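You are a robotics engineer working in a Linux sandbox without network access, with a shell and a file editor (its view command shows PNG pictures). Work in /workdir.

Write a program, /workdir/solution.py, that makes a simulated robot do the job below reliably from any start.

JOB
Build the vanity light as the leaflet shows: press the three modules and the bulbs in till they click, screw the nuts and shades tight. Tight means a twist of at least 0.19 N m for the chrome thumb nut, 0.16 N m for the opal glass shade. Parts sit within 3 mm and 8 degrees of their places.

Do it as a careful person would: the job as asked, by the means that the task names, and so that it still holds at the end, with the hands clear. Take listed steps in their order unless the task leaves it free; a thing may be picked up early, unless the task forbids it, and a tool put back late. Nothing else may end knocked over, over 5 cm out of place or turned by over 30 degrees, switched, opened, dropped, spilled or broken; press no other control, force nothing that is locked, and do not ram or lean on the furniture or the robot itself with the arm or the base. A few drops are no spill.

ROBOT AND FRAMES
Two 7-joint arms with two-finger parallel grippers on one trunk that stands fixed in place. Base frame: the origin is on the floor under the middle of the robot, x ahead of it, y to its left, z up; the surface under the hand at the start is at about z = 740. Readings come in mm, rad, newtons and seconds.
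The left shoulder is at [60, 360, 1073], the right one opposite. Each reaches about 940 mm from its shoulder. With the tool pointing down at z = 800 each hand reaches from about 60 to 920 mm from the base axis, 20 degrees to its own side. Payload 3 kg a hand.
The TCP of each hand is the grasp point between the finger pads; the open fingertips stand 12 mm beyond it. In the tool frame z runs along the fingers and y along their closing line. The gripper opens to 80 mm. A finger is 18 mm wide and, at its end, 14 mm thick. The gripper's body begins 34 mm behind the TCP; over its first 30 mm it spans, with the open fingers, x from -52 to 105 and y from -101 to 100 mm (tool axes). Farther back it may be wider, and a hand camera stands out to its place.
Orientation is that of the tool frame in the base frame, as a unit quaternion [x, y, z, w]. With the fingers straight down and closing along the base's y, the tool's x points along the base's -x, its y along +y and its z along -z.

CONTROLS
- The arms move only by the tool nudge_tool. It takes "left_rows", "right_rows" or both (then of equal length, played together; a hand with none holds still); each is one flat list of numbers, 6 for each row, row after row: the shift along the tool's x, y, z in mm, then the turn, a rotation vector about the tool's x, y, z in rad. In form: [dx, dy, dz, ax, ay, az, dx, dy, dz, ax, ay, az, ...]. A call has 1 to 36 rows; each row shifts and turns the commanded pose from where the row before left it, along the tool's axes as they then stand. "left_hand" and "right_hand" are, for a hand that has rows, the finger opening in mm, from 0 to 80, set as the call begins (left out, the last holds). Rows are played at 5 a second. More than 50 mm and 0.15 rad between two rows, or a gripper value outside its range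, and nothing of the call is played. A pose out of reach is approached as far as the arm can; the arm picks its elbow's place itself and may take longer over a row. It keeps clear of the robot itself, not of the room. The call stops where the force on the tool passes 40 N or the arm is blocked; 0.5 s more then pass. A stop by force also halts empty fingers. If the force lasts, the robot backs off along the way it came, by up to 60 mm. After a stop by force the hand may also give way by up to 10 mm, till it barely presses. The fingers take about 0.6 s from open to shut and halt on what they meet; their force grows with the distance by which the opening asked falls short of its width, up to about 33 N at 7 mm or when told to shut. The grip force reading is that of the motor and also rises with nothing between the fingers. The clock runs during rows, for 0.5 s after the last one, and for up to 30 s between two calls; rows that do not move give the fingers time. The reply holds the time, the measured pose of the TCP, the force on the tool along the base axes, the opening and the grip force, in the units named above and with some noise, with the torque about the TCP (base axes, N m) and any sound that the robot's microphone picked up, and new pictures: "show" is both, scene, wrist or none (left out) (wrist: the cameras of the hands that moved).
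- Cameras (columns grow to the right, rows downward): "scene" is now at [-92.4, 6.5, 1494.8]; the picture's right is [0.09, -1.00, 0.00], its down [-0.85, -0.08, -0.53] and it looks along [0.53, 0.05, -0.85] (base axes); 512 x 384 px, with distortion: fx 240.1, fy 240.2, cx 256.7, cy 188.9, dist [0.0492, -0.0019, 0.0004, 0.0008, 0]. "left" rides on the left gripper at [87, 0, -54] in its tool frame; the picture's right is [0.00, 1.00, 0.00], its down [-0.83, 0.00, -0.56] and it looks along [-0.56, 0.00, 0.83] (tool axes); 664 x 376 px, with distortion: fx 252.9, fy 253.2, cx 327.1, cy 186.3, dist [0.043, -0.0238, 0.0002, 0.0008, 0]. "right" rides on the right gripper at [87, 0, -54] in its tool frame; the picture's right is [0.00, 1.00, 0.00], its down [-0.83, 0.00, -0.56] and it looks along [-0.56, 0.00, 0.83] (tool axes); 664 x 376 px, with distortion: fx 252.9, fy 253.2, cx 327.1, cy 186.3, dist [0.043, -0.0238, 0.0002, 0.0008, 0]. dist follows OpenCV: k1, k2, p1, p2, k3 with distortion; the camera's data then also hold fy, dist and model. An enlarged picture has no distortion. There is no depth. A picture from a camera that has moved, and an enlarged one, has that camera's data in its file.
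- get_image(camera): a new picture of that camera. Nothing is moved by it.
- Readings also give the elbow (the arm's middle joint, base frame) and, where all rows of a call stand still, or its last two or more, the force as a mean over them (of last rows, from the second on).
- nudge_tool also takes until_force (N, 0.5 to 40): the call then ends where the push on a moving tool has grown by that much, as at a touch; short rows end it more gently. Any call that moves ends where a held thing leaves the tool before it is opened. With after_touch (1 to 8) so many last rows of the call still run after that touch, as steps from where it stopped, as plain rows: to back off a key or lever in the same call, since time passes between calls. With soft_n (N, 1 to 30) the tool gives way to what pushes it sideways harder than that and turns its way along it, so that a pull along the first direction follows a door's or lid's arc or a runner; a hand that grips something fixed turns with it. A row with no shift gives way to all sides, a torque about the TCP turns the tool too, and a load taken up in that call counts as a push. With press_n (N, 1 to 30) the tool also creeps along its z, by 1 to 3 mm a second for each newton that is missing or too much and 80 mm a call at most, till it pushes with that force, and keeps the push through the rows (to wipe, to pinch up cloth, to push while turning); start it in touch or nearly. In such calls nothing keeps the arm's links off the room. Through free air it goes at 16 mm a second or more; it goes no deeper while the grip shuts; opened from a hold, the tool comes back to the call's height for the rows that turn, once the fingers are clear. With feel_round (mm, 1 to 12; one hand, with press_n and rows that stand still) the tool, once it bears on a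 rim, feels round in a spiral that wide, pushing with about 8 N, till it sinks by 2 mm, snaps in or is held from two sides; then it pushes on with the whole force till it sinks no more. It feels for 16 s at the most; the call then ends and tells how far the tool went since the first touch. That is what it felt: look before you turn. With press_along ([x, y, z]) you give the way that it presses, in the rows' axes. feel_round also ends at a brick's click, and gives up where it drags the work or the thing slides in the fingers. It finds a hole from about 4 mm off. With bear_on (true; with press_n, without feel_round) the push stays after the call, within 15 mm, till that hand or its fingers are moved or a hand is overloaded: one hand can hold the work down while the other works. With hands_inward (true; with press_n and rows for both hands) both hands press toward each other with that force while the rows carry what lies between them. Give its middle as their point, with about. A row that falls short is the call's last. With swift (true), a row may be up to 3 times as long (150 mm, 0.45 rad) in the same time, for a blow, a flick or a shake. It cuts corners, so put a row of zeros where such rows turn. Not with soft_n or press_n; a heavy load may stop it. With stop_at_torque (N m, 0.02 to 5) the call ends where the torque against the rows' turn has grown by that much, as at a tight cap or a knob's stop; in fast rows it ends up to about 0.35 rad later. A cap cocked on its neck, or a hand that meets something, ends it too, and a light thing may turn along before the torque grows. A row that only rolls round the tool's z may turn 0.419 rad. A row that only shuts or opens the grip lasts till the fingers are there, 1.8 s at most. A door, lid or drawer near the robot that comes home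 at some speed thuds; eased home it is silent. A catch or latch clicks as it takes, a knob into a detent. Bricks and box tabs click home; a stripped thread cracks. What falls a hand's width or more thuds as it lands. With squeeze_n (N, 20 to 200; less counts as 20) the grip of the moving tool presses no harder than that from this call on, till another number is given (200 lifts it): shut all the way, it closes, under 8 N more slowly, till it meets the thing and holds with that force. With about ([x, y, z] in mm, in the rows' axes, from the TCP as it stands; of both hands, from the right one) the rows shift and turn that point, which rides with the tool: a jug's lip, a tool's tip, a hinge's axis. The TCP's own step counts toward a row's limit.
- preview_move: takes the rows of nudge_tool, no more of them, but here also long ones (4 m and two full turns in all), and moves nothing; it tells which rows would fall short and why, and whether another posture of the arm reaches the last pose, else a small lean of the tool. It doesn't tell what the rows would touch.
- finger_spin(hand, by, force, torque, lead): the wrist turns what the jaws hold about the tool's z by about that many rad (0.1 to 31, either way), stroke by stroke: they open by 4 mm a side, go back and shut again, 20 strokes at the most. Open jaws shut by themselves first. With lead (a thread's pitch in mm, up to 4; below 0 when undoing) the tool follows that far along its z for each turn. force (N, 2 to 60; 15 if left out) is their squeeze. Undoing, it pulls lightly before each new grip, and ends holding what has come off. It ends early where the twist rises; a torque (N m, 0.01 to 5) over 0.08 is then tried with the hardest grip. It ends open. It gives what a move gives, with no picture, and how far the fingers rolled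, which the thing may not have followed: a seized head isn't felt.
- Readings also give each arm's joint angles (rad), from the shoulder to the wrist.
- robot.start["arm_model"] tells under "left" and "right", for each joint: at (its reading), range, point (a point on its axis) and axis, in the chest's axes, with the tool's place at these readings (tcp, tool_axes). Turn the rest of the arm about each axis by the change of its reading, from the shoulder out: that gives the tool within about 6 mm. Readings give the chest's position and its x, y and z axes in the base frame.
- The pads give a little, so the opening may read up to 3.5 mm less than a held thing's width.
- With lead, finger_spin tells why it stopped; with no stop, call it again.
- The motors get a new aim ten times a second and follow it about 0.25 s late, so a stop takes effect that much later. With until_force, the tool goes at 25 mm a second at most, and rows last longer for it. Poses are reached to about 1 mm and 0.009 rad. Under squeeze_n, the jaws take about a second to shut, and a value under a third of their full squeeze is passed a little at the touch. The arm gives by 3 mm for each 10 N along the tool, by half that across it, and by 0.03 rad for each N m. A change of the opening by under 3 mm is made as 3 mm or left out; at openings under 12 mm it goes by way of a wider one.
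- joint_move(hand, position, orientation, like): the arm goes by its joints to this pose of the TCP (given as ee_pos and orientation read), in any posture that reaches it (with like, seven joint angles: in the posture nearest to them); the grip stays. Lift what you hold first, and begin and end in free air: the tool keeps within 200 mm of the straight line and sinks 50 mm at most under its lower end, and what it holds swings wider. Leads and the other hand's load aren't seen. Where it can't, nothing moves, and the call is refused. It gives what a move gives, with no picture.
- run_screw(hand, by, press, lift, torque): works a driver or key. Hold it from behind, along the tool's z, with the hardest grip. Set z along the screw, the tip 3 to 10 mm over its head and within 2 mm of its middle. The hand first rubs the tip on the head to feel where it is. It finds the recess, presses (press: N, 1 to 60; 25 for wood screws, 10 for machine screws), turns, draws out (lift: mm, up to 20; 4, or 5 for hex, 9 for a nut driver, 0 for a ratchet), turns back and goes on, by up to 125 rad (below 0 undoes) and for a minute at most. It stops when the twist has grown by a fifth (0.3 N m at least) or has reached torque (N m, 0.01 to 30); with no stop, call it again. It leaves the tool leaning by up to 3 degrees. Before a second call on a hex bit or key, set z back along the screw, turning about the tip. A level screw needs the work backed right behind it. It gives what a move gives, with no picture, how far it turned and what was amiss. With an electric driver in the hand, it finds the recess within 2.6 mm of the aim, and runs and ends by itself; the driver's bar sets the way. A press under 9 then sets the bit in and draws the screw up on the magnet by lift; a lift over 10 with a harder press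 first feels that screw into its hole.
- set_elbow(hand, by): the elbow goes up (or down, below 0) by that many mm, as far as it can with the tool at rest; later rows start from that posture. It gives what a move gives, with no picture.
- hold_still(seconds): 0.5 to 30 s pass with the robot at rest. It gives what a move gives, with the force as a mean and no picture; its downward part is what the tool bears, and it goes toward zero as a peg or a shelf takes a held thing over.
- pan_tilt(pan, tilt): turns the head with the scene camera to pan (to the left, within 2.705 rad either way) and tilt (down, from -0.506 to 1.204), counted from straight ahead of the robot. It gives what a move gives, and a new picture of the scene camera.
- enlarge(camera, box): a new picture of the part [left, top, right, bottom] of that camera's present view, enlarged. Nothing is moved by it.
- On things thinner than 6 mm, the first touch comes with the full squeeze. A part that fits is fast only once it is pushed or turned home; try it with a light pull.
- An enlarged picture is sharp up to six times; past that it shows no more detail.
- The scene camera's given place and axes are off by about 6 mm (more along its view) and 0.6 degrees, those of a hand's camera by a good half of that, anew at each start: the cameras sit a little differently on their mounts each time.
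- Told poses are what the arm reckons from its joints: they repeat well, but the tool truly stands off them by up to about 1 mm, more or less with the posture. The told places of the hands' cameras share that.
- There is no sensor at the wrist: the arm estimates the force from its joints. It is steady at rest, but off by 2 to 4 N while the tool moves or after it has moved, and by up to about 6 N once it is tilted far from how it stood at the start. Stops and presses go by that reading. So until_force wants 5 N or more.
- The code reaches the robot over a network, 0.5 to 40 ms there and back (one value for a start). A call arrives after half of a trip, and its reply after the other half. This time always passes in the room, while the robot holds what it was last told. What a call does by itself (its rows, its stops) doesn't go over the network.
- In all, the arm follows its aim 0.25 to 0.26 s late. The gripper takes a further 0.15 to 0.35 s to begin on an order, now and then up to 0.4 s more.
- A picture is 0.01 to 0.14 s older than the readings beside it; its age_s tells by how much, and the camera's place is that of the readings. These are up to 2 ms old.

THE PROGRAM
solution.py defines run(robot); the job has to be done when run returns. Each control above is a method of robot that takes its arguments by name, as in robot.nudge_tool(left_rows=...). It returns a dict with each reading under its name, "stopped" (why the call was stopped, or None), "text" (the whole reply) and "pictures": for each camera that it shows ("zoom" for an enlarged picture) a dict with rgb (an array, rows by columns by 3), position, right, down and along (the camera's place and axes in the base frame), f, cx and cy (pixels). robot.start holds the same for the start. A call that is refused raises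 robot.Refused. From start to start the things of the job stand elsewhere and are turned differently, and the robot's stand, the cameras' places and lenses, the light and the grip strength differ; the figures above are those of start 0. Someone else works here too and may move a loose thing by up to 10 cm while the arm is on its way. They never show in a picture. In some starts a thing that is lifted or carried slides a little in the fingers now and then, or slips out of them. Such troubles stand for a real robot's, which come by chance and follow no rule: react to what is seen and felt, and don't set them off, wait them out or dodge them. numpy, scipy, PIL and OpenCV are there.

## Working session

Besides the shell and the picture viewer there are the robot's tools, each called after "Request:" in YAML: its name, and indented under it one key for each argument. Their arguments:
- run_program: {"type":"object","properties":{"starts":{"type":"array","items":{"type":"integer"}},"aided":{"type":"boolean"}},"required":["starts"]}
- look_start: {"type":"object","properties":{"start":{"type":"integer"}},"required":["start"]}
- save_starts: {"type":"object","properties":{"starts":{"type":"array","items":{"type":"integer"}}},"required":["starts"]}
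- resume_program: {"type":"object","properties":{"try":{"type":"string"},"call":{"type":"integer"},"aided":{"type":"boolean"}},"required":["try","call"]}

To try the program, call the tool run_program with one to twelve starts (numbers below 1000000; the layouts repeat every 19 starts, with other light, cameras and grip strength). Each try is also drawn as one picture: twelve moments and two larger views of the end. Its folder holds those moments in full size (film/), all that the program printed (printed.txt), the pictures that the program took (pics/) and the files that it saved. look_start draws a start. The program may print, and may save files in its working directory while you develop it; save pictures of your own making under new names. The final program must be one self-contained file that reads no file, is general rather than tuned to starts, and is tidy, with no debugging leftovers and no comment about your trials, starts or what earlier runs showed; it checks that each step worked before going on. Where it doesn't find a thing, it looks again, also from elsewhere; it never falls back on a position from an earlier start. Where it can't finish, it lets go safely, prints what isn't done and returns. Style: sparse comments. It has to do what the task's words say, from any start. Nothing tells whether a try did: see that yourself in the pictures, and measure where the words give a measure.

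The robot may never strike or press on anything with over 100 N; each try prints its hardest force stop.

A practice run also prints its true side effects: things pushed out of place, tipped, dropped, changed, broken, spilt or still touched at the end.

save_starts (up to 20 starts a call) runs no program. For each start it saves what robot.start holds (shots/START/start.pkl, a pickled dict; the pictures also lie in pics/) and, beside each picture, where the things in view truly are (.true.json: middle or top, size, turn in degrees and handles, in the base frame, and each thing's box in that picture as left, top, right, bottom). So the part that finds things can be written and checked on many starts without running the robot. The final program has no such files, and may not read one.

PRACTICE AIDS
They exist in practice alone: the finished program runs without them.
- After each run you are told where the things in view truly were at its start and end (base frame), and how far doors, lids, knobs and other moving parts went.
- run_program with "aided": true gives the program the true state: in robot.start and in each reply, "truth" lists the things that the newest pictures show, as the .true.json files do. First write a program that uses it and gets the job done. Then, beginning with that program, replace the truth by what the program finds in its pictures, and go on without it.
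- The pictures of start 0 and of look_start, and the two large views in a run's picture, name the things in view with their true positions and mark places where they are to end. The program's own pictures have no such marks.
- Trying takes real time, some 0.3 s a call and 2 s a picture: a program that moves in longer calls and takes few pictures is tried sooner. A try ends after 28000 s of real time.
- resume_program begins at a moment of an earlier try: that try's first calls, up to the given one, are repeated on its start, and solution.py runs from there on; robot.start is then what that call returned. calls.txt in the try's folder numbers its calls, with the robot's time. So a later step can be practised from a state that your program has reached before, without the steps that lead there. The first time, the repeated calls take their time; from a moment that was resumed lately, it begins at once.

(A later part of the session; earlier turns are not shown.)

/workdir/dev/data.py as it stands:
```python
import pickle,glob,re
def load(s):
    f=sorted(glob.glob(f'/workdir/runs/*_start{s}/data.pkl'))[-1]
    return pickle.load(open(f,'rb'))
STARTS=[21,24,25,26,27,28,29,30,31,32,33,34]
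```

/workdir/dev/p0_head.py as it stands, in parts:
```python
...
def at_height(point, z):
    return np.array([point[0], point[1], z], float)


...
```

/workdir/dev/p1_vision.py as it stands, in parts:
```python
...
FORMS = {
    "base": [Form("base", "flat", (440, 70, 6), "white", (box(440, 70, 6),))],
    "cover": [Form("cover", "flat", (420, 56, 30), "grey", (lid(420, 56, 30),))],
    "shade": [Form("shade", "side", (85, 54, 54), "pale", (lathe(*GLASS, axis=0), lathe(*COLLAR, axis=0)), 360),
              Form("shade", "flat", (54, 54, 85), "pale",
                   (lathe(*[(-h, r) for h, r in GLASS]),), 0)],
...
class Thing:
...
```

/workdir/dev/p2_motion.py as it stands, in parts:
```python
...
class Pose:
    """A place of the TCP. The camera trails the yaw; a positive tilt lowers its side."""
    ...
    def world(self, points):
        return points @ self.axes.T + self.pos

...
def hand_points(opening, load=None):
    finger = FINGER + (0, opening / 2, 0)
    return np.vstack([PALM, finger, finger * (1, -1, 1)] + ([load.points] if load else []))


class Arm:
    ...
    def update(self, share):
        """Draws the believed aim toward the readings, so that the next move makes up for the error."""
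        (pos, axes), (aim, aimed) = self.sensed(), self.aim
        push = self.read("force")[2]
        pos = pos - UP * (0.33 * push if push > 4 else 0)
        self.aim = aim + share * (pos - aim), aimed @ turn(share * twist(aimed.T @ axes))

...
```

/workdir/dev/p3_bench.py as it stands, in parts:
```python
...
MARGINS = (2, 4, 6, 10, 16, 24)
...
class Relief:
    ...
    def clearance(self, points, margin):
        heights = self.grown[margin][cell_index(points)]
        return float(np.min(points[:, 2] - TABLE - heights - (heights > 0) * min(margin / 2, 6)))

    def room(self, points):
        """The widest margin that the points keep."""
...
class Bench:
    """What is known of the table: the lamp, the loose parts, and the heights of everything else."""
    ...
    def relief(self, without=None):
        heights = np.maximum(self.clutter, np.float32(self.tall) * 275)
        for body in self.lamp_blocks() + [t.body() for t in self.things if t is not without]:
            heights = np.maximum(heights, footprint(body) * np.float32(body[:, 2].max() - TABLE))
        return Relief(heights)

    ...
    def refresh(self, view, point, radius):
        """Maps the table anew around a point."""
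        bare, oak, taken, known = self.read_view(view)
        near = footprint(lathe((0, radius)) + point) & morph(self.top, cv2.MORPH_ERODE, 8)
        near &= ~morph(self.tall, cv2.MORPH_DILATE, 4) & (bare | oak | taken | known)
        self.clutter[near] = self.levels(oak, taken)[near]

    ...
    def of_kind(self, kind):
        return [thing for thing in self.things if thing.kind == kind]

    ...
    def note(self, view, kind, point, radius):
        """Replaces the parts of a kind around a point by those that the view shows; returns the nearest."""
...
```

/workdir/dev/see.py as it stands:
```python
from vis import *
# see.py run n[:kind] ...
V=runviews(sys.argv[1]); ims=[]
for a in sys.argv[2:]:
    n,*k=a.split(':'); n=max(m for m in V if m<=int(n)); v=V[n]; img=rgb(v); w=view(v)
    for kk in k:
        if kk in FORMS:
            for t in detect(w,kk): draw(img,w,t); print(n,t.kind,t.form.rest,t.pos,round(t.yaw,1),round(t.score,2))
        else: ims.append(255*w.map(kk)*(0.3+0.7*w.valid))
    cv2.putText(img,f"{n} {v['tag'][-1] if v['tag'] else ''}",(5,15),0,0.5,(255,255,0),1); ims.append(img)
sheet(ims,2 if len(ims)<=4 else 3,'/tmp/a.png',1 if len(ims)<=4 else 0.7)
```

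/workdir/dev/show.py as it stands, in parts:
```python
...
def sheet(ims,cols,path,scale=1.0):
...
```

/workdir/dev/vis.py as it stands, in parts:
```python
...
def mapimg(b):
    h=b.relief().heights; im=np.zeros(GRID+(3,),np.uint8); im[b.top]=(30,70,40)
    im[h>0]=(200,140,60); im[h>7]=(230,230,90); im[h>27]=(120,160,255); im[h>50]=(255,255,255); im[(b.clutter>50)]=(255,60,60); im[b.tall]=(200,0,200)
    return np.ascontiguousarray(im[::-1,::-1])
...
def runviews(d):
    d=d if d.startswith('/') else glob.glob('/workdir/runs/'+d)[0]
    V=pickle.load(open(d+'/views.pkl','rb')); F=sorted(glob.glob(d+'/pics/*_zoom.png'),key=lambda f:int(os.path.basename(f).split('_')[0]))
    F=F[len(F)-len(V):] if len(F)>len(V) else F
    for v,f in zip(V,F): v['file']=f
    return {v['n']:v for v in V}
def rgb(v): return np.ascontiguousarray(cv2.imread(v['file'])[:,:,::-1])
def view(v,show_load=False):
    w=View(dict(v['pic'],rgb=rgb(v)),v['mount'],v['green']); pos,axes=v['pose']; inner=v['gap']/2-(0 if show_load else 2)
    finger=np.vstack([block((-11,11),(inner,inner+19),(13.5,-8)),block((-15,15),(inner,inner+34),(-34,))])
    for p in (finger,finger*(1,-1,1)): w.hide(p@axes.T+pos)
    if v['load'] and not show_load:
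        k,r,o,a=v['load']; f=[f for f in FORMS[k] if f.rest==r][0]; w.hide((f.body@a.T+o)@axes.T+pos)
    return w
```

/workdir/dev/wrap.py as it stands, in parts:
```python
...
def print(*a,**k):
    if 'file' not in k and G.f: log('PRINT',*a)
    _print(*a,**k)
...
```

Request:
run_program:
  starts: [0,1,2,3]
  aided: true

```text
start 0: the program ran to its end; ended at 229 s after 178 calls; force stops 0; side effects: none; picture: runs/017_start0/film.png
truly, at the start (base frame, mm): lamp base middle [560.0, 26.0, 768.0], turned -91.0 degrees; chrome cover middle [426.0, 91.0, 755.0], turned -91.0 degrees; black seal ring middle [641.0, 132.0, 753.0], turned -91.0 degrees; black seal ring middle [640.0, 58.0, 753.0], turned -91.0 degrees; black seal ring middle [638.0, -16.0, 753.0], turned -91.0 degrees; black dimmer module middle [442.0, -165.0, 750.0], turned -95.0 degrees; red fuse carrier middle [394.0, -324.0, 748.0], turned -104.0 degrees; blue terminal block middle [538.0, -276.0, 749.0], turned 62.0 degrees; chrome thumb nut middle [347.0, -54.0, 748.0], turned 173.0 degrees; chrome thumb nut middle [720.0, 184.0, 748.0], turned 110.0 degrees; capsule bulb middle [466.0, -254.0, 748.0], turned -89.0 degrees; capsule bulb middle [670.0, -326.0, 748.0], turned 73.0 degrees; capsule bulb middle [665.0, -155.0, 748.0], turned -144.0 degrees; opal glass shade middle [719.0, 265.0, 767.0], turned 107.0 degrees; opal glass shade middle [521.0, 462.0, 767.0], turned 107.0 degrees; opal glass shade middle [531.0, 311.0, 767.0], turned -83.0 degrees
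truly, at the end (base frame, mm): lamp base middle [560.0, 26.0, 768.0], turned -91.0 degrees; chrome cover middle [426.0, 91.0, 755.0], turned -91.0 degrees; black seal ring middle [641.0, 132.0, 753.0], turned -91.0 degrees; black seal ring middle [640.0, 58.0, 753.0], turned -91.0 degrees; black seal ring middle [638.0, -16.0, 753.0], turned -91.0 degrees; black dimmer module middle [561.0, 68.0, 758.0], turned -91.0 degrees; red fuse carrier middle [560.0, -16.0, 758.0], turned -91.0 degrees; blue terminal block middle [559.0, -83.0, 757.0], turned 89.0 degrees; chrome thumb nut middle [347.0, -54.0, 748.0], turned 173.0 degrees; chrome thumb nut middle [720.0, 184.0, 748.0], turned 110.0 degrees; capsule bulb middle [466.0, -254.0, 748.0], turned -89.0 degrees; capsule bulb middle [670.0, -326.0, 748.0], turned 73.0 degrees; capsule bulb middle [665.0, -155.0, 748.0], turned -144.0 degrees; opal glass shade middle [719.0, 265.0, 767.0], turned 107.0 degrees; opal glass shade middle [521.0, 462.0, 767.0], turned 107.0 degrees; opal glass shade middle [531.0, 311.0, 767.0], turned -83.0 degrees
there is no room to grip the cover; trying again
there is no room to grip the cover; trying again
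there is no room to grip the cover; trying again
there is no room to grip the cover; trying again
not fitted: cover, nut, nut, ring, ring, ring, bulb, bulb, bulb, shade, shade, shade

start 1: the program ran to its end; ended at 291 s after 200 calls; force stops 0; side effects: none; picture: runs/017_start1/film.png
truly, at the start (base frame, mm): lamp base middle [508.0, -33.0, 768.0], turned -91.0 degrees; chrome cover middle [371.0, -100.0, 755.0], turned -86.0 degrees; black seal ring middle [632.0, 48.0, 753.0], turned -88.0 degrees; black seal ring middle [634.0, -26.0, 753.0], turned -88.0 degrees; black seal ring middle [637.0, -100.0, 753.0], turned -88.0 degrees; black dimmer module middle [712.0, -383.0, 750.0], turned -91.0 degrees; red fuse carrier middle [622.0, -403.0, 748.0], turned 118.0 degrees; blue terminal block middle [470.0, -288.0, 749.0], turned -52.0 degrees; chrome thumb nut middle [349.0, -529.0, 748.0], turned 56.0 degrees; chrome thumb nut middle [447.0, 246.0, 748.0], turned 70.0 degrees; capsule bulb middle [600.0, -305.0, 751.0], turned -34.0 degrees; capsule bulb middle [513.0, -521.0, 748.0], turned -114.0 degrees; capsule bulb middle [440.0, -134.0, 748.0], turned -41.0 degrees; opal glass shade middle [404.0, 345.0, 767.0], turned 53.0 degrees; opal glass shade middle [616.0, 163.0, 767.0], turned -64.0 degrees; opal glass shade middle [612.0, 293.0, 767.0], turned 163.0 degrees
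truly, at the end (base frame, mm): lamp base middle [509.0, -34.0, 768.0], turned -91.0 degrees; chrome cover middle [371.0, -100.0, 755.0], turned -86.0 degrees; black seal ring middle [632.0, 48.0, 753.0], turned -88.0 degrees; black seal ring middle [634.0, -26.0, 753.0], turned -88.0 degrees; black seal ring middle [637.0, -100.0, 753.0], turned -88.0 degrees; black dimmer module middle [509.0, 8.0, 758.0], turned -91.0 degrees; red fuse carrier middle [509.0, -76.0, 758.0], turned -91.0 degrees; blue terminal block middle [508.0, -143.0, 757.0], turned 90.0 degrees; chrome thumb nut middle [349.0, -529.0, 748.0], turned 56.0 degrees; chrome thumb nut middle [447.0, 246.0, 748.0], turned 70.0 degrees; capsule bulb middle [600.0, -305.0, 751.0], turned -34.0 degrees; capsule bulb middle [513.0, -521.0, 748.0], turned -114.0 degrees; capsule bulb middle [440.0, -134.0, 748.0], turned -41.0 degrees; opal glass shade middle [616.0, 163.0, 767.0], turned -64.0 degrees; opal glass shade middle [612.0, 293.0, 767.0], turned 163.0 degrees; oak bulb rack middle [555.0, -385.0, 748.0], turned -90.0 degrees
there is no room to grip the cover; trying again
there is no room to grip the cover; trying again
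there is no room to grip the cover; trying again
there is no room to grip the cover; trying again
not fitted: cover, nut, nut, ring, ring, ring, bulb, bulb, bulb, shade, shade, shade

start 2: the program ran to its end; ended at 313 s after 176 calls; force stops 0; side effects: none; picture: runs/017_start2/film.png
truly, at the start (base frame, mm): lamp base middle [656.0, 48.0, 768.0], turned -95.0 degrees; chrome cover middle [534.0, 77.0, 755.0], turned -95.0 degrees; black seal ring middle [760.0, 122.0, 753.0], turned -86.0 degrees; black seal ring middle [765.0, 48.0, 753.0], turned -86.0 degrees; black seal ring middle [770.0, -26.0, 753.0], turned -86.0 degrees; black dimmer module middle [523.0, -197.0, 750.0], turned -179.0 degrees; red fuse carrier middle [496.0, -361.0, 748.0], turned -51.0 degrees; blue terminal block middle [817.0, -277.0, 749.0], turned -111.0 degrees; chrome thumb nut middle [793.0, -168.0, 748.0], turned 68.0 degrees; chrome thumb nut middle [590.0, 355.0, 748.0], turned 157.0 degrees; capsule bulb middle [439.0, -125.0, 748.0], turned -107.0 degrees; capsule bulb middle [588.0, -251.0, 748.0], turned -96.0 degrees; capsule bulb middle [444.0, -180.0, 748.0], turned 54.0 degrees; opal glass shade middle [688.0, 354.0, 767.0], turned -12.0 degrees; opal glass shade middle [507.0, 380.0, 767.0], turned 153.0 degrees; opal glass shade middle [845.0, 381.0, 767.0], turned -19.0 degrees
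truly, at the end (base frame, mm): lamp base middle [656.0, 48.0, 768.0], turned -95.0 degrees; chrome cover middle [534.0, 77.0, 755.0], turned -95.0 degrees; black seal ring middle [760.0, 122.0, 753.0], turned -86.0 degrees; black seal ring middle [765.0, 48.0, 753.0], turned -86.0 degrees; black seal ring middle [770.0, -26.0, 753.0], turned -86.0 degrees; black dimmer module middle [519.0, -233.0, 750.0], turned -103.0 degrees; red fuse carrier middle [496.0, -361.0, 748.0], turned -51.0 degrees; blue terminal block middle [817.0, -277.0, 749.0], turned -111.0 degrees; chrome thumb nut middle [793.0, -168.0, 748.0], turned 68.0 degrees; chrome thumb nut middle [590.0, 355.0, 748.0], turned 157.0 degrees; capsule bulb middle [439.0, -125.0, 748.0], turned -107.0 degrees; capsule bulb middle [588.0, -251.0, 748.0], turned -96.0 degrees; capsule bulb middle [444.0, -180.0, 748.0], turned 54.0 degrees; opal glass shade middle [688.0, 354.0, 767.0], turned -12.0 degrees; opal glass shade middle [507.0, 380.0, 767.0], turned 153.0 degrees; opal glass shade middle [845.0, 381.0, 767.0], turned -19.0 degrees
the dimmer has been moved; trying again
the dimmer did not click; trying again
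the dimmer did not click; trying again
the part slipped out of the fingers; trying again
not fitted: dimmer, fuse, terminal, cover, nut, nut, ring, ring, ring, bulb, bulb, bulb, shade, shade, shade

start 3: the program ran to its end; ended at 273 s after 198 calls; force stops 0; side effects: none; picture: runs/017_start3/film.png
truly, at the start (base frame, mm): lamp base middle [543.0, 9.0, 768.0], turned -95.0 degrees; chrome cover middle [402.0, -12.0, 755.0], turned -89.0 degrees; black seal ring middle [667.0, 99.0, 753.0], turned -99.0 degrees; black seal ring middle [656.0, 26.0, 753.0], turned -99.0 degrees; black seal ring middle [644.0, -47.0, 753.0], turned -99.0 degrees; black dimmer module middle [673.0, -440.0, 750.0], turned 110.0 degrees; red fuse carrier middle [394.0, -425.0, 748.0], turned 124.0 degrees; blue terminal block middle [517.0, -409.0, 749.0], turned -91.0 degrees; chrome thumb nut middle [672.0, -311.0, 748.0], turned 158.0 degrees; chrome thumb nut middle [685.0, 335.0, 748.0], turned -175.0 degrees; capsule bulb middle [664.0, -223.0, 748.0], turned 14.0 degrees; capsule bulb middle [629.0, -149.0, 748.0], turned -70.0 degrees; capsule bulb middle [515.0, -264.0, 748.0], turned -164.0 degrees; opal glass shade middle [619.0, 433.0, 767.0], turned -169.0 degrees; opal glass shade middle [567.0, 318.0, 767.0], turned 0.0 degrees; opal glass shade middle [772.0, 274.0, 767.0], turned 78.0 degrees
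truly, at the end (base frame, mm): lamp base middle [543.0, 9.0, 768.0], turned -95.0 degrees; chrome cover middle [402.0, -12.0, 755.0], turned -89.0 degrees; black seal ring middle [667.0, 99.0, 753.0], turned -99.0 degrees; black seal ring middle [656.0, 26.0, 753.0], turned -99.0 degrees; black seal ring middle [644.0, -47.0, 753.0], turned -99.0 degrees; black dimmer module middle [547.0, 51.0, 758.0], turned -96.0 degrees; red fuse carrier middle [539.0, -33.0, 758.0], turned 85.0 degrees; blue terminal block middle [533.0, -99.0, 757.0], turned -95.0 degrees; chrome thumb nut middle [672.0, -311.0, 748.0], turned 158.0 degrees; chrome thumb nut middle [685.0, 335.0, 748.0], turned -175.0 degrees; capsule bulb middle [664.0, -223.0, 748.0], turned 14.0 degrees; capsule bulb middle [629.0, -149.0, 748.0], turned -70.0 degrees; capsule bulb middle [515.0, -264.0, 748.0], turned -164.0 degrees; opal glass shade middle [619.0, 433.0, 767.0], turned -169.0 degrees; opal glass shade middle [567.0, 318.0, 767.0], turned 0.0 degrees; opal glass shade middle [772.0, 274.0, 767.0], turned 78.0 degrees
there is no room to grip the cover; trying again
there is no room to grip the cover; trying again
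there is no room to grip the cover; trying again
there is no room to grip the cover; trying again
not fitted: cover, nut, nut, ring, ring, ring, bulb, bulb, bulb, shade, shade, shade
```

```bash
cd /workdir/runs; grep -v "  \. " 017_start0/log.txt | tail -22 | cut -c1-220; echo; grep -v "  \. " 017_start2/log.txt | cut -c1-220
```

```text
[128 t167] press True [559.6 -16.5 772.1] ['snap']
[130 t170] ===== fit_module('terminal',) cpu 31
[134 t173] print_on 0.42
[134 t173] sight right terminal flat [ 537.7 -276.2  749. ] yaw 62.0 sc 0.84 err [-0.3 -0.2  0. ] 0.0
[135 t173] plan right [ 537.7 -276.2  762. ] y62 t0 open 33 room 10 ease 210 -> None
[143 t181] picked terminal gap 23.2 offset [ 0.2  0.  12.6]
[147 t185]   inhand terminal err [-0.1  0.5  0.5] tilt 1 yaw 0.0
[147 t185] lamp [560.2  25.9] 89.19 true ([560.0, 26.0, 768.0], -91.0)
[154 t196] touch right terminal off [ 0.  -0.3  0.9] dyaw -0.16 yaw 89
[159 t201] press True [558.9 -82.5 769.2] ['snap']
[161 t204] ===== fit_cover cpu 32
[167 t214] sight left cover flat [427.6  90.2 755. ] yaw 88.8 sc 0.72 err [ 1.6 -0.8  0. ] -0.2
[167 t214] PRINT there is no room to grip the cover; trying again
[170 t216] sight left cover flat [427.8  90.1 755. ] yaw 88.8 sc 0.70 err [ 1.8 -0.9  0. ] -0.2
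[170 t216] PRINT there is no room to grip the cover; trying again
[173 t219] sight left cover flat [427.7  90.1 755. ] yaw 88.9 sc 0.70 err [ 1.7 -0.9  0. ] -0.1
[173 t219] PRINT there is no room to grip the cover; trying again
[176 t221] sight left cover flat [427.7  90.2 755. ] yaw 88.9 sc 0.69 err [ 1.7 -0.8  0. ] -0.1
[176 t221] PRINT there is no room to grip the cover; trying again
[176 t221] ===== <lambda> cpu 38
[178 t229] PRINT not fitted: cover, nut, nut, ring, ring, ring, bulb, bulb, bulb, shade, shade, shade
[178 t229] END cpu 38

[0 t0] ===== fit_module('dimmer',) cpu 0
[34 t38] mount right [-1.6 -3.1  3.4 -0.  -0.3 -0.2] [654.9  48.6 743. ] 264.6990515055528
[48 t56] mount left [1.8 2.2 0.6 0.  0.1 0. ] [654.2  48.2 743. ] 265.2700305405284
[48 t56] survey cov[533  76]0.86; sha[506 379]0.73; sha[840 383]0.73; sha[685 354]0.71; bul[ 440 -124]0.65; bul[ 584 -250]0.63; bul[ 444 -180]0.54; rin[759 121]0.82; rin[764  48]0.79; rin[769 -23]0.72; ter[ 815 -278]0.99
[53 t82] print_on 0.95
[53 t82] sight right dimmer flat [ 522.9 -196.4  750. ] yaw 0.8 sc 0.88 err [-0.1  0.6  0. ] -0.2
[54 t82] plan right [ 522.9 -196.4  764. ] y1 t0 open 46 room 16 ease 216 -> None
[58 t85] PRINT the dimmer has been moved; trying again
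[65 t90] sight right NONE
[74 t96] print_on 1.08
[74 t96] sight right dimmer flat [ 488.7 -238.4  750. ] yaw -2.2 sc 0.91 err [-0.3  0.6  0. ] -0.2
[75 t96] plan right [ 488.7 -238.4  764. ] y-2 t0 open 46 room 10 ease 172 -> None
[82 t104] picked dimmer gap 29.3 offset [ 0.2 -0.  14.4]
[86 t111]   inhand dimmer err [-0.3 -0.5 -0.5] tilt 1 yaw 0.0
[86 t111] lamp [655.3  48.4] -95.26 true ([656.0, 48.0, 768.0], -95.0)
[93 t122] touch right dimmer off [ 0.9 -0.1 10.6] dyaw 0.15 yaw 85
[94 t139] feel [-3.2, 2.5, -2.3] None []
[95 t156] feel [-3.5, -5.0, -0.9] None []
[102 t163] press False [646.4   4.9 779.9] []
[103 t180] feel [0.0, 0.6, -0.1] None []
[110 t187] press False [646.5   5.1 779.5] []
[110 t187] PRINT the dimmer did not click; trying again
[120 t200] print_on 1.0
[120 t200] sight right dimmer flat [ 520.2 -228.6  750. ] yaw 85.8 sc 0.93 err [-0.8  1.4  0. ] -0.2
[121 t200] plan right [ 520.2 -228.6  764. ] y86 t0 open 46 room 16 ease 204 -> None
[128 t210] picked dimmer gap 29.3 offset [ 0.4  0.  14.3]
[132 t214]   inhand dimmer err [-1.   0.1  0.2] tilt 0 yaw 0.4
[132 t214] lamp [655.5  48.1] -95.36 true ([655.0, 48.0, 768.0], -95.0)
[139 t226] touch right dimmer off [ 0.2 -0.1  5.4] dyaw 0.09 yaw 85
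[140 t243] feel [-0.2, 3.3, -0.6] None []
[141 t260] feel [-2.6, -5.2, -0.5] None []
[147 t266] press False [648.9   4.9 776.3] []
[148 t282] feel [-0.2, -0.9, -0.4] None []
[155 t289] press False [648.8   4.3 775.3] []
[155 t289] PRINT the dimmer did not click; trying again
[165 t301] print_on 0.68
[165 t301] sight right dimmer flat [ 519.6 -230.4  750. ] yaw 84.5 sc 0.49 err [-0.4  0.6  0. ] -0.5
[166 t301] plan right [ 519.6 -230.4  764. ] y85 t0 open 46 room 4 ease 203 -> None
[174 t310] PRINT the part slipped out of the fingers; trying again
[174 t310] ===== <lambda> cpu 32
[176 t313] PRINT not fitted: dimmer, fuse, terminal, cover, nut, nut, ring, ring, ring, bulb, bulb, bulb, shade, shade, shade
[176 t313] END cpu 32
```

```bash
cd /workdir/runs; sed -n '/^\[75 /,/^\[112 /p' 017_start2/log.txt | cut -c1-230; sed -n '/^\[166 /,$p' 017_start2/log.txt | cut -c1-230; cat /workdir/dev/vis.py; ls 017_start2 017_start2/film
```

```text
[75 t96] plan right [ 488.7 -238.4  764. ] y-2 t0 open 46 room 10 ease 172 -> None
[77 t98]   . r nudge_ [488.8, -238.9, 794.2] F [0.7, -1.2, -0.9] g 46.0 0.0 {'right_hand': 46.0}  
[79 t100]   . r nudge_ [488.8, -239.3, 771.8] F [0.5, -0.5, -1.3] g 46.0 0.0 {'until_force': 7.0}  
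[80 t101]   . r nudge_ [488.8, -238.3, 764.4] F [0.1, -1.1, -0.3] g 46.0 0.0 {'until_force': 7.0}  
[81 t103]   . r nudge_ [488.9, -238.1, 764.4] F [-0.7, -1.4, -0.7] g 29.3 30.7 {'right_hand': 0.0}  
[82 t104]   . r nudge_ [488.5, -238.4, 789.0] F [1.6, -0.5, -1.0] g 29.3 30.9   
[82 t104] picked dimmer gap 29.3 offset [ 0.2 -0.  14.4]
[84 t106]   . r nudge_ [488.2, -238.2, 839.6] F [0.6, -0.5, -1.4] g 29.3 30.8   
[85 t111]   . r nudge_ [616.5, 26.5, 930.9] F [-0.1, -0.8, 0.1] g 29.3 31.9   
[86 t111]   inhand dimmer err [-0.3 -0.5 -0.5] tilt 1 yaw 0.0
[86 t111] lamp [655.3  48.4] -95.26 true ([656.0, 48.0, 768.0], -95.0)
[88 t115]   . r nudge_ [651.5, 7.6, 840.2] F [1.3, -3.2, -0.9] g 28.8 31.0   
[89 t116]   . r nudge_ [651.8, 6.2, 835.7] F [-0.2, 0.1, 0.2] g 28.8 31.1   
[90 t118]   . r nudge_ [651.0, 6.9, 787.9] F [-0.3, -1.4, -1.3] g 28.8 30.7 {'until_force': 7.0}  
[91 t120]   . r nudge_ [651.0, 7.1, 784.4] F [1.9, -0.8, 0.8] g 28.8 30.9 {'until_force': 7.0}  
[92 t121]   . r nudge_ [652.3, 6.8, 783.0] F [0.4, -2.2, 5.4] g 28.8 30.7 {'until_force': 7.0}  
[93 t122]   . r nudge_ [652.4, 6.7, 783.0] F [1.9, -0.7, 2.1] g 28.8 30.6 {'until_force': 7.0} ommanded pose now lies on the row's line, as far along as the tool got 
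[93 t122] touch right dimmer off [ 0.9 -0.1 10.6] dyaw 0.15 yaw 85
[94 t139]   . r nudge_ [649.6, 9.4, 780.7] F [-2.5, -5.1, 9.8] g 28.8 31.3 {'press_n': 10, 'feel_round': 3}  {'the right tool went since the first touch': [-3.2, 2.5, -2.3]}
[94 t139] feel [-3.2, 2.5, -2.3] None []
[95 t156]   . r nudge_ [646.1, 4.6, 780.1] F [4.4, -3.2, 8.0] g 28.8 30.6 {'press_n': 10, 'feel_round': 5}  {'the right tool went since the first touch': [-3.5, -5.0, -0.9]}
[95 t156] feel [-3.5, -5.0, -0.9] None []
[96 t157]   . r nudge_ [646.1, 4.6, 780.1] F [2.0, -4.8, 14.3] g 28.8 31.2   
[97 t158]   . r nudge_ [646.2, 4.6, 780.1] F [-0.6, -6.5, 20.5] g 28.8 31.0   
[98 t159]   . r nudge_ [646.2, 4.6, 780.0] F [-1.1, -7.1, 22.4] g 28.8 31.2   
[99 t160]   . r nudge_ [646.2, 4.7, 780.0] F [-3.5, -9.0, 28.1] g 28.8 31.1   
[100 t161]   . r nudge_ [646.3, 4.8, 779.9] F [-5.8, -10.1, 32.6] g 28.8 31.3   
[101 t162]   . r nudge_ [646.4, 4.8, 779.8] F [-7.4, -11.3, 36.3] g 28.8 31.2   
[102 t163]   . r nudge_ [646.4, 4.9, 779.9] F [4.9, -3.2, 11.7] g 28.8 31.6   
[102 t163] press False [646.4   4.9 779.9] []
[103 t180]   . r nudge_ [646.4, 5.3, 779.6] F [0.8, -0.3, 4.9] g 28.8 30.8 {'press_n': 10, 'feel_round': 4}  {'the right tool went since the first touch': [0.0, 0.6, -0.1]}
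[103 t180] feel [0.0, 0.6, -0.1] None []
[104 t181]   . r nudge_ [646.4, 5.2, 779.6] F [-0.1, -1.3, 10.8] g 28.8 31.2   
[105 t182]   . r nudge_ [646.6, 5.3, 779.6] F [-3.1, -5.0, 16.1] g 28.8 30.6   
[106 t183]   . r nudge_ [646.7, 5.3, 779.6] F [-4.4, -5.3, 19.6] g 28.8 30.4   
[107 t184]   . r nudge_ [646.7, 5.3, 779.6] F [-5.2, -5.4, 25.0] g 28.8 31.4   
[108 t184]   . r nudge_ [646.8, 5.3, 779.5] F [-4.7, -6.1, 30.0] g 28.8 30.9   
[109 t185]   . r nudge_ [646.8, 5.3, 779.5] F [-6.6, -7.6, 34.1] g 28.8 30.7   
[110 t187]   . r nudge_ [646.5, 5.1, 779.5] F [4.3, 1.4, 9.0] g 28.8 31.2   
[110 t187] press False [646.5   5.1 779.5] []
[110 t187] PRINT the dimmer did not click; trying again
[112 t188]   . r nudge_ [645.2, 3.4, 835.9] F [0.6, -2.0, -2.4] g 28.8 31.0   
[166 t301] plan right [ 519.6 -230.4  764. ] y85 t0 open 46 room 4 ease 203 -> None
[168 t303]   . r nudge_ [519.3, -230.9, 801.3] F [0.8, -2.2, -1.4] g 46.2 0.0 {'right_hand': 46.0}  
[169 t304]   . r nudge_ [520.2, -230.2, 793.5] F [1.1, -1.7, -1.3] g 46.2 0.1   
[171 t305]   . r nudge_ [518.9, -229.8, 772.6] F [-0.7, -0.8, 1.3] g 46.2 0.1 {'until_force': 7.0}  
[172 t307]   . r nudge_ [519.8, -230.4, 763.8] F [0.2, -1.4, 0.8] g 46.2 0.1 {'until_force': 7.0}  
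[173 t308]   . r nudge_ [519.7, -230.5, 763.9] F [0.1, -1.5, 0.7] g 29.3 31.1 {'right_hand': 0.0}  
[174 t310]   . r nudge_ [519.2, -230.9, 789.2] F [0.7, 0.9, -1.1] g 0.0 24.1  e held thing left the tool; the commanded pose is now the measured one 
[174 t310] PRINT the part slipped out of the fingers; trying again
[174 t310] ===== <lambda> cpu 32
[176 t313]   . r nudge_ [300.1, -519.9, 1049.8] F [1.7, -0.9, -1.0] g 0.0 24.1   
[176 t313] PRINT not fitted: dimmer, fuse, terminal, cover, nut, nut, ring, ring, ring, bulb, bulb, bulb, shade, shade, shade
[176 t313] END cpu 32
import sys; sys.path.insert(0,'/workdir/dev')
exec(''.join(open('/workdir/dev/'+f).read() for f in ('p0_head.py','p1_vision.py','p2_motion.py','p3_bench.py','p4_cell.py','p5_job.py')))
from data import *
from show import sheet
np.set_printoptions(precision=2,suppress=True,linewidth=170)
def fingers(v,q,gap=80):
    p,R=q['pose']
    for s in (-1,1):
        pts=np.vstack([block((-11,11),(s*(gap/2-2),s*(gap/2+17)),(13.5,-8)),block((-15,15),(s*gap/2,s*(gap/2+32)),(-34,))])
        v.hide(pts@R.T+p)
def mk(q,mount=np.zeros(6)):
    v=View(q,mount); fingers(v,q); return v
def draw(img,v,t,col=(255,0,255)):
    R=turn([0,0,t.yaw]); pts,_=outline(v,t.form.pieces,R,t.pos,3.)
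    for u in v.pixel(pts@R.T+t.pos).round().astype(int):
        if 0<=u[0]<img.shape[1] and 0<=u[1]<img.shape[0]: img[u[1],u[0]]=col
    u=v.pixel(t.pos).astype(int); cv2.putText(img,f"{t.kind[:3]} {t.form.rest[0]} {t.score:.2f}",(int(u[0])-20,int(u[1])-14),0,0.4,(255,255,0),1)
NAME={'base':'base','cover':'cover','ring':'ring','module':'dimmer','carrier':'fuse','block':'terminal','nut':'nut','bulb':'bulb','shade':'shade'}
def kind(t): return NAME.get(t['name'].split()[-1])
def mapimg(b):
    h=b.relief().heights; im=np.zeros(GRID+(3,),np.uint8); im[b.top]=(30,70,40)
    im[h>0]=(200,140,60); im[h>7]=(230,230,90); im[h>27]=(120,160,255); im[h>50]=(255,255,255); im[(b.clutter>50)]=(255,60,60); im[b.tall]=(200,0,200)
    return np.ascontiguousarray(im[::-1,::-1])
import glob,pickle,os
def runviews(d):
    d=d if d.startswith('/') else glob.glob('/workdir/runs/'+d)[0]
    V=pickle.load(open(d+'/views.pkl','rb')); F=sorted(glob.glob(d+'/pics/*_zoom.png'),key=lambda f:int(os.path.basename(f).split('_')[0]))
    F=F[len(F)-len(V):] if len(F)>len(V) else F
    for v,f in zip(V,F): v['file']=f
    return {v['n']:v for v in V}
def rgb(v): return np.ascontiguousarray(cv2.imread(v['file'])[:,:,::-1])
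def view(v,show_load=False):
    w=View(dict(v['pic'],rgb=rgb(v)),v['mount'],v['green']); pos,axes=v['pose']; inner=v['gap']/2-(0 if show_load else 2)
    finger=np.vstack([block((-11,11),(inner,inner+19),(13.5,-8)),block((-15,15),(inner,inner+34),(-34,))])
    for p in (finger,finger*(1,-1,1)): w.hide(p@axes.T+pos)
    if v['load'] and not show_load:
        k,r,o,a=v['load']; f=[f for f in FORMS[k] if f.rest==r][0]; w.hide((f.body@a.T+o)@axes.T+pos)
    return w
017_start2:
calls.txt
film
film.png
log.txt
pics
printed.txt
solution.py
state_0.pkl
state_174.pkl
views.pkl

017_start2/film:
00_0s.png
01_19s.png
02_37s.png
03_54s.png
04_79s.png
05_96s.png
06_111s.png
07_156s.png
08_190s.png
09_223s.png
10_259s.png
11_313s.png
```

```bash
cd /workdir/dev; python3 see.py 017_start2 86 132 165:dimmer 169
```

```text
165 dimmer flat [ 519.58 -230.37  750.  ] 84.5 0.49
```

View /tmp/a.png

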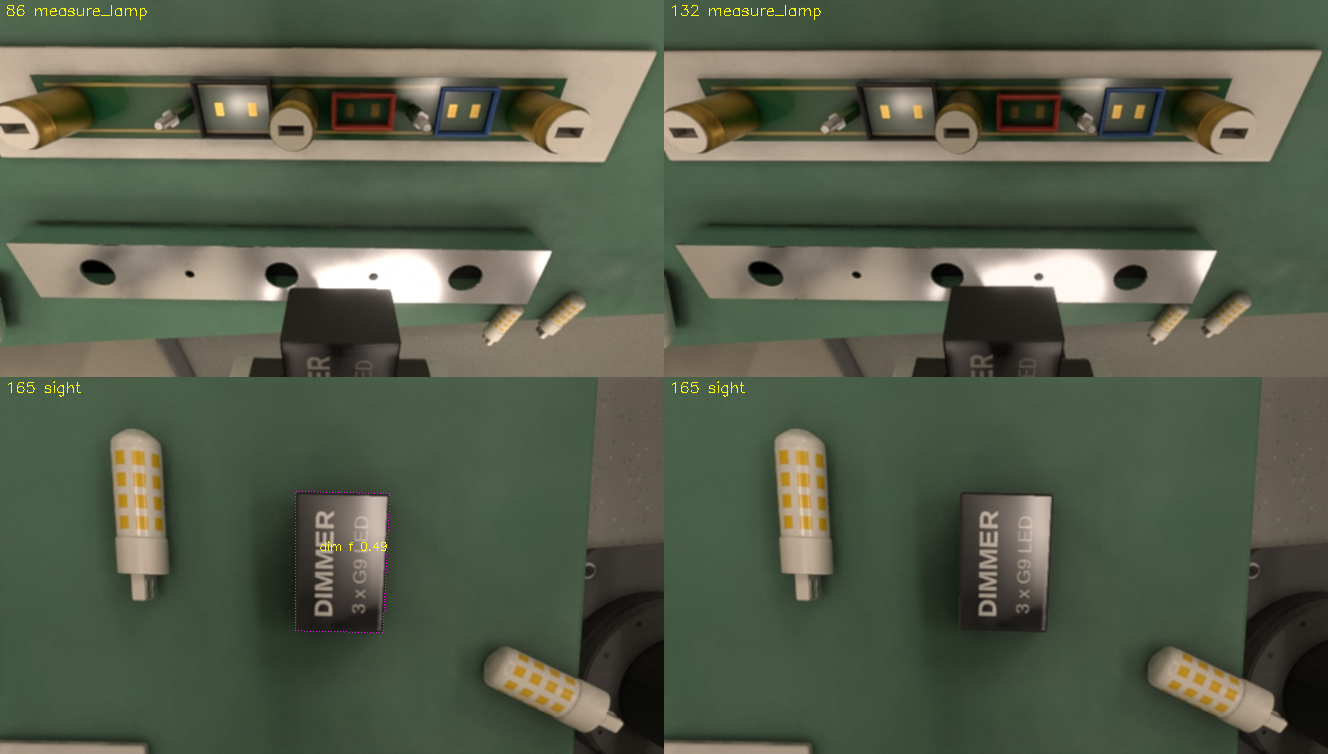

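```bash
cd /workdir/dev; ls ../runs/017_start0; grep nopickle ../runs/017_start0/log.txt | head -3; cat >> vis.py <<'EOF'
import zlib
def th3(x): return x and Thing(FORMS[x[0]][x[1]],*x[2:])
def bench_of(path):
    st=pickle.loads(zlib.decompress(pickle.load(open(path,'rb')))); b=Bench(); b.__dict__.update(st['bench']); b.lamp=th3(b.lamp); b.things=[th3(t) for t in b.things]; return b
EOF
cat > t7.py <<'EOF'
from vis import *
b=bench_of('/workdir/runs/017_start0/state_161.pkl'); V=runviews('017_start0'); v=view(V[167])
m0=mapimg(b)
t=b.note(v,'cover',b.of_kind('cover')[0].pos,120); b.refresh(v,t.pos,130)
m1=mapimg(b)
r=b.relief(without=t)
for yaw in (t.yaw,t.yaw+180):
  for op in (72,65):
    P=Pose(at_height(t.pos,769),yaw).world(hand_points(op)); print(r.room(P),[r.clearance(P,m) for m in MARGINS])
sheet([rgb(V[167]),m0[150:450,150:650],m1[150:450,150:650]],2,'/tmp/a.png',1)
EOF
python3 t7.py
```

```text
calls.txt
film
film.png
log.txt
pics
printed.txt
solution.py
state_0.pkl
state_130.pkl
state_161.pkl
state_176.pkl
state_80.pkl
views.pkl
0 [-39.0, -40.0, -41.0, -43.0, -44.0, -44.0]
0 [-39.0, -40.0, -41.0, -43.0, -44.0, -44.0]
0 [-39.0, -40.0, -41.0, -43.0, -44.0, -44.0]
0 [-39.0, -40.0, -41.0, -43.0, -44.0, -44.0]
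```

View /tmp/a.png

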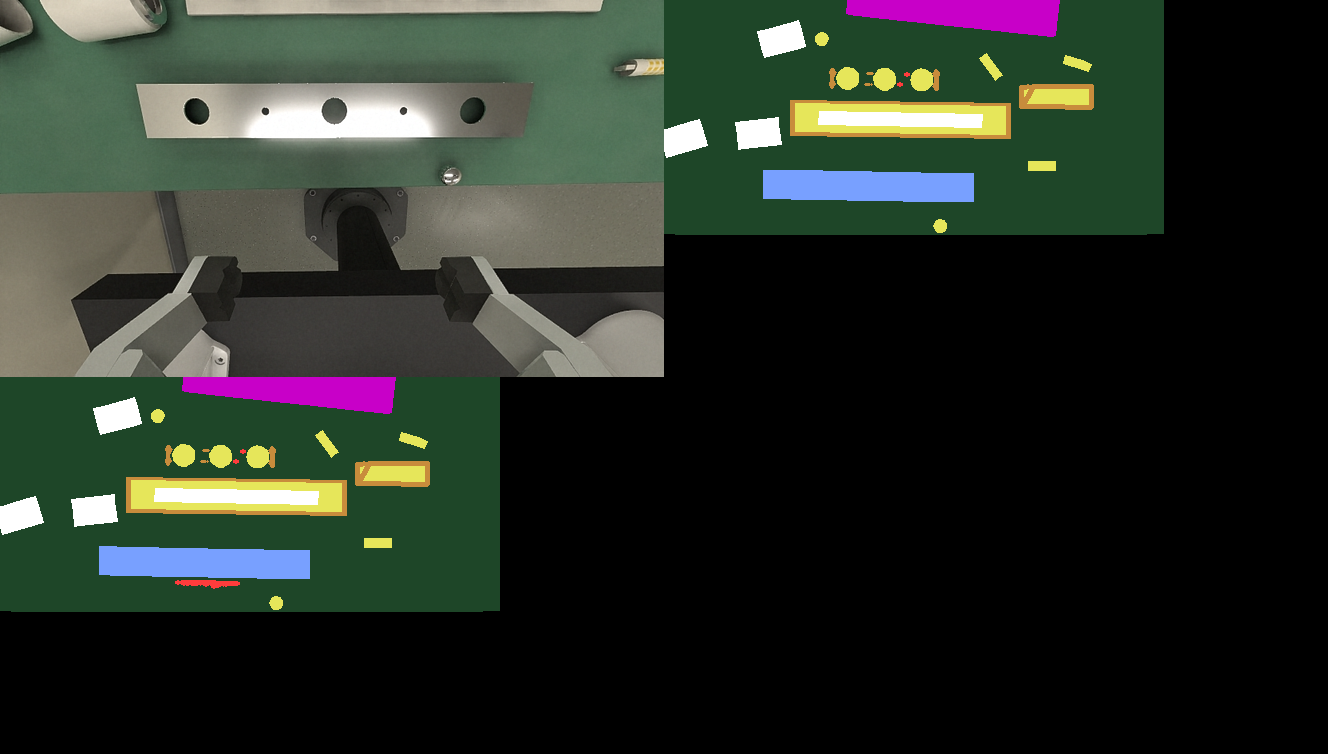

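```bash
cd /workdir/dev; cat > t8.py <<'EOF'
from vis import *
ims=[]
for d in ('017_start0','017_start1','017_start3'):
    V=runviews(d); n=max(V); v=view(V[n]); h=np.hypot(v.red,v.blue)
    im=rgb(V[n]); ims+= [im, np.clip(h*600,0,255)]
    if d=='017_start0':
        for y in range(136,190,6): print(y,v.red[y,335].round(2),v.blue[y,335].round(2),v.light[y,335].round(2),im[y,335])
sheet(ims,2,'/tmp/a.png',0.8)
EOF
python3 t8.py
```

```text
136 0.3 0.24 0.84 [255 255 255]
142 0.28 0.17 0.31 [148 152 143]
148 0.2 0.12 0.04 [101 112  99]
154 0.17 0.09 -0.13 [83 95 81]
160 0.14 0.06 -0.21 [73 87 72]
166 0.09 0.04 -0.21 [70 87 71]
172 0.07 0.03 -0.22 [67 86 69]
178 0.08 0.02 -0.26 [65 82 66]
184 0.05 0.03 -0.24 [63 83 67]
```

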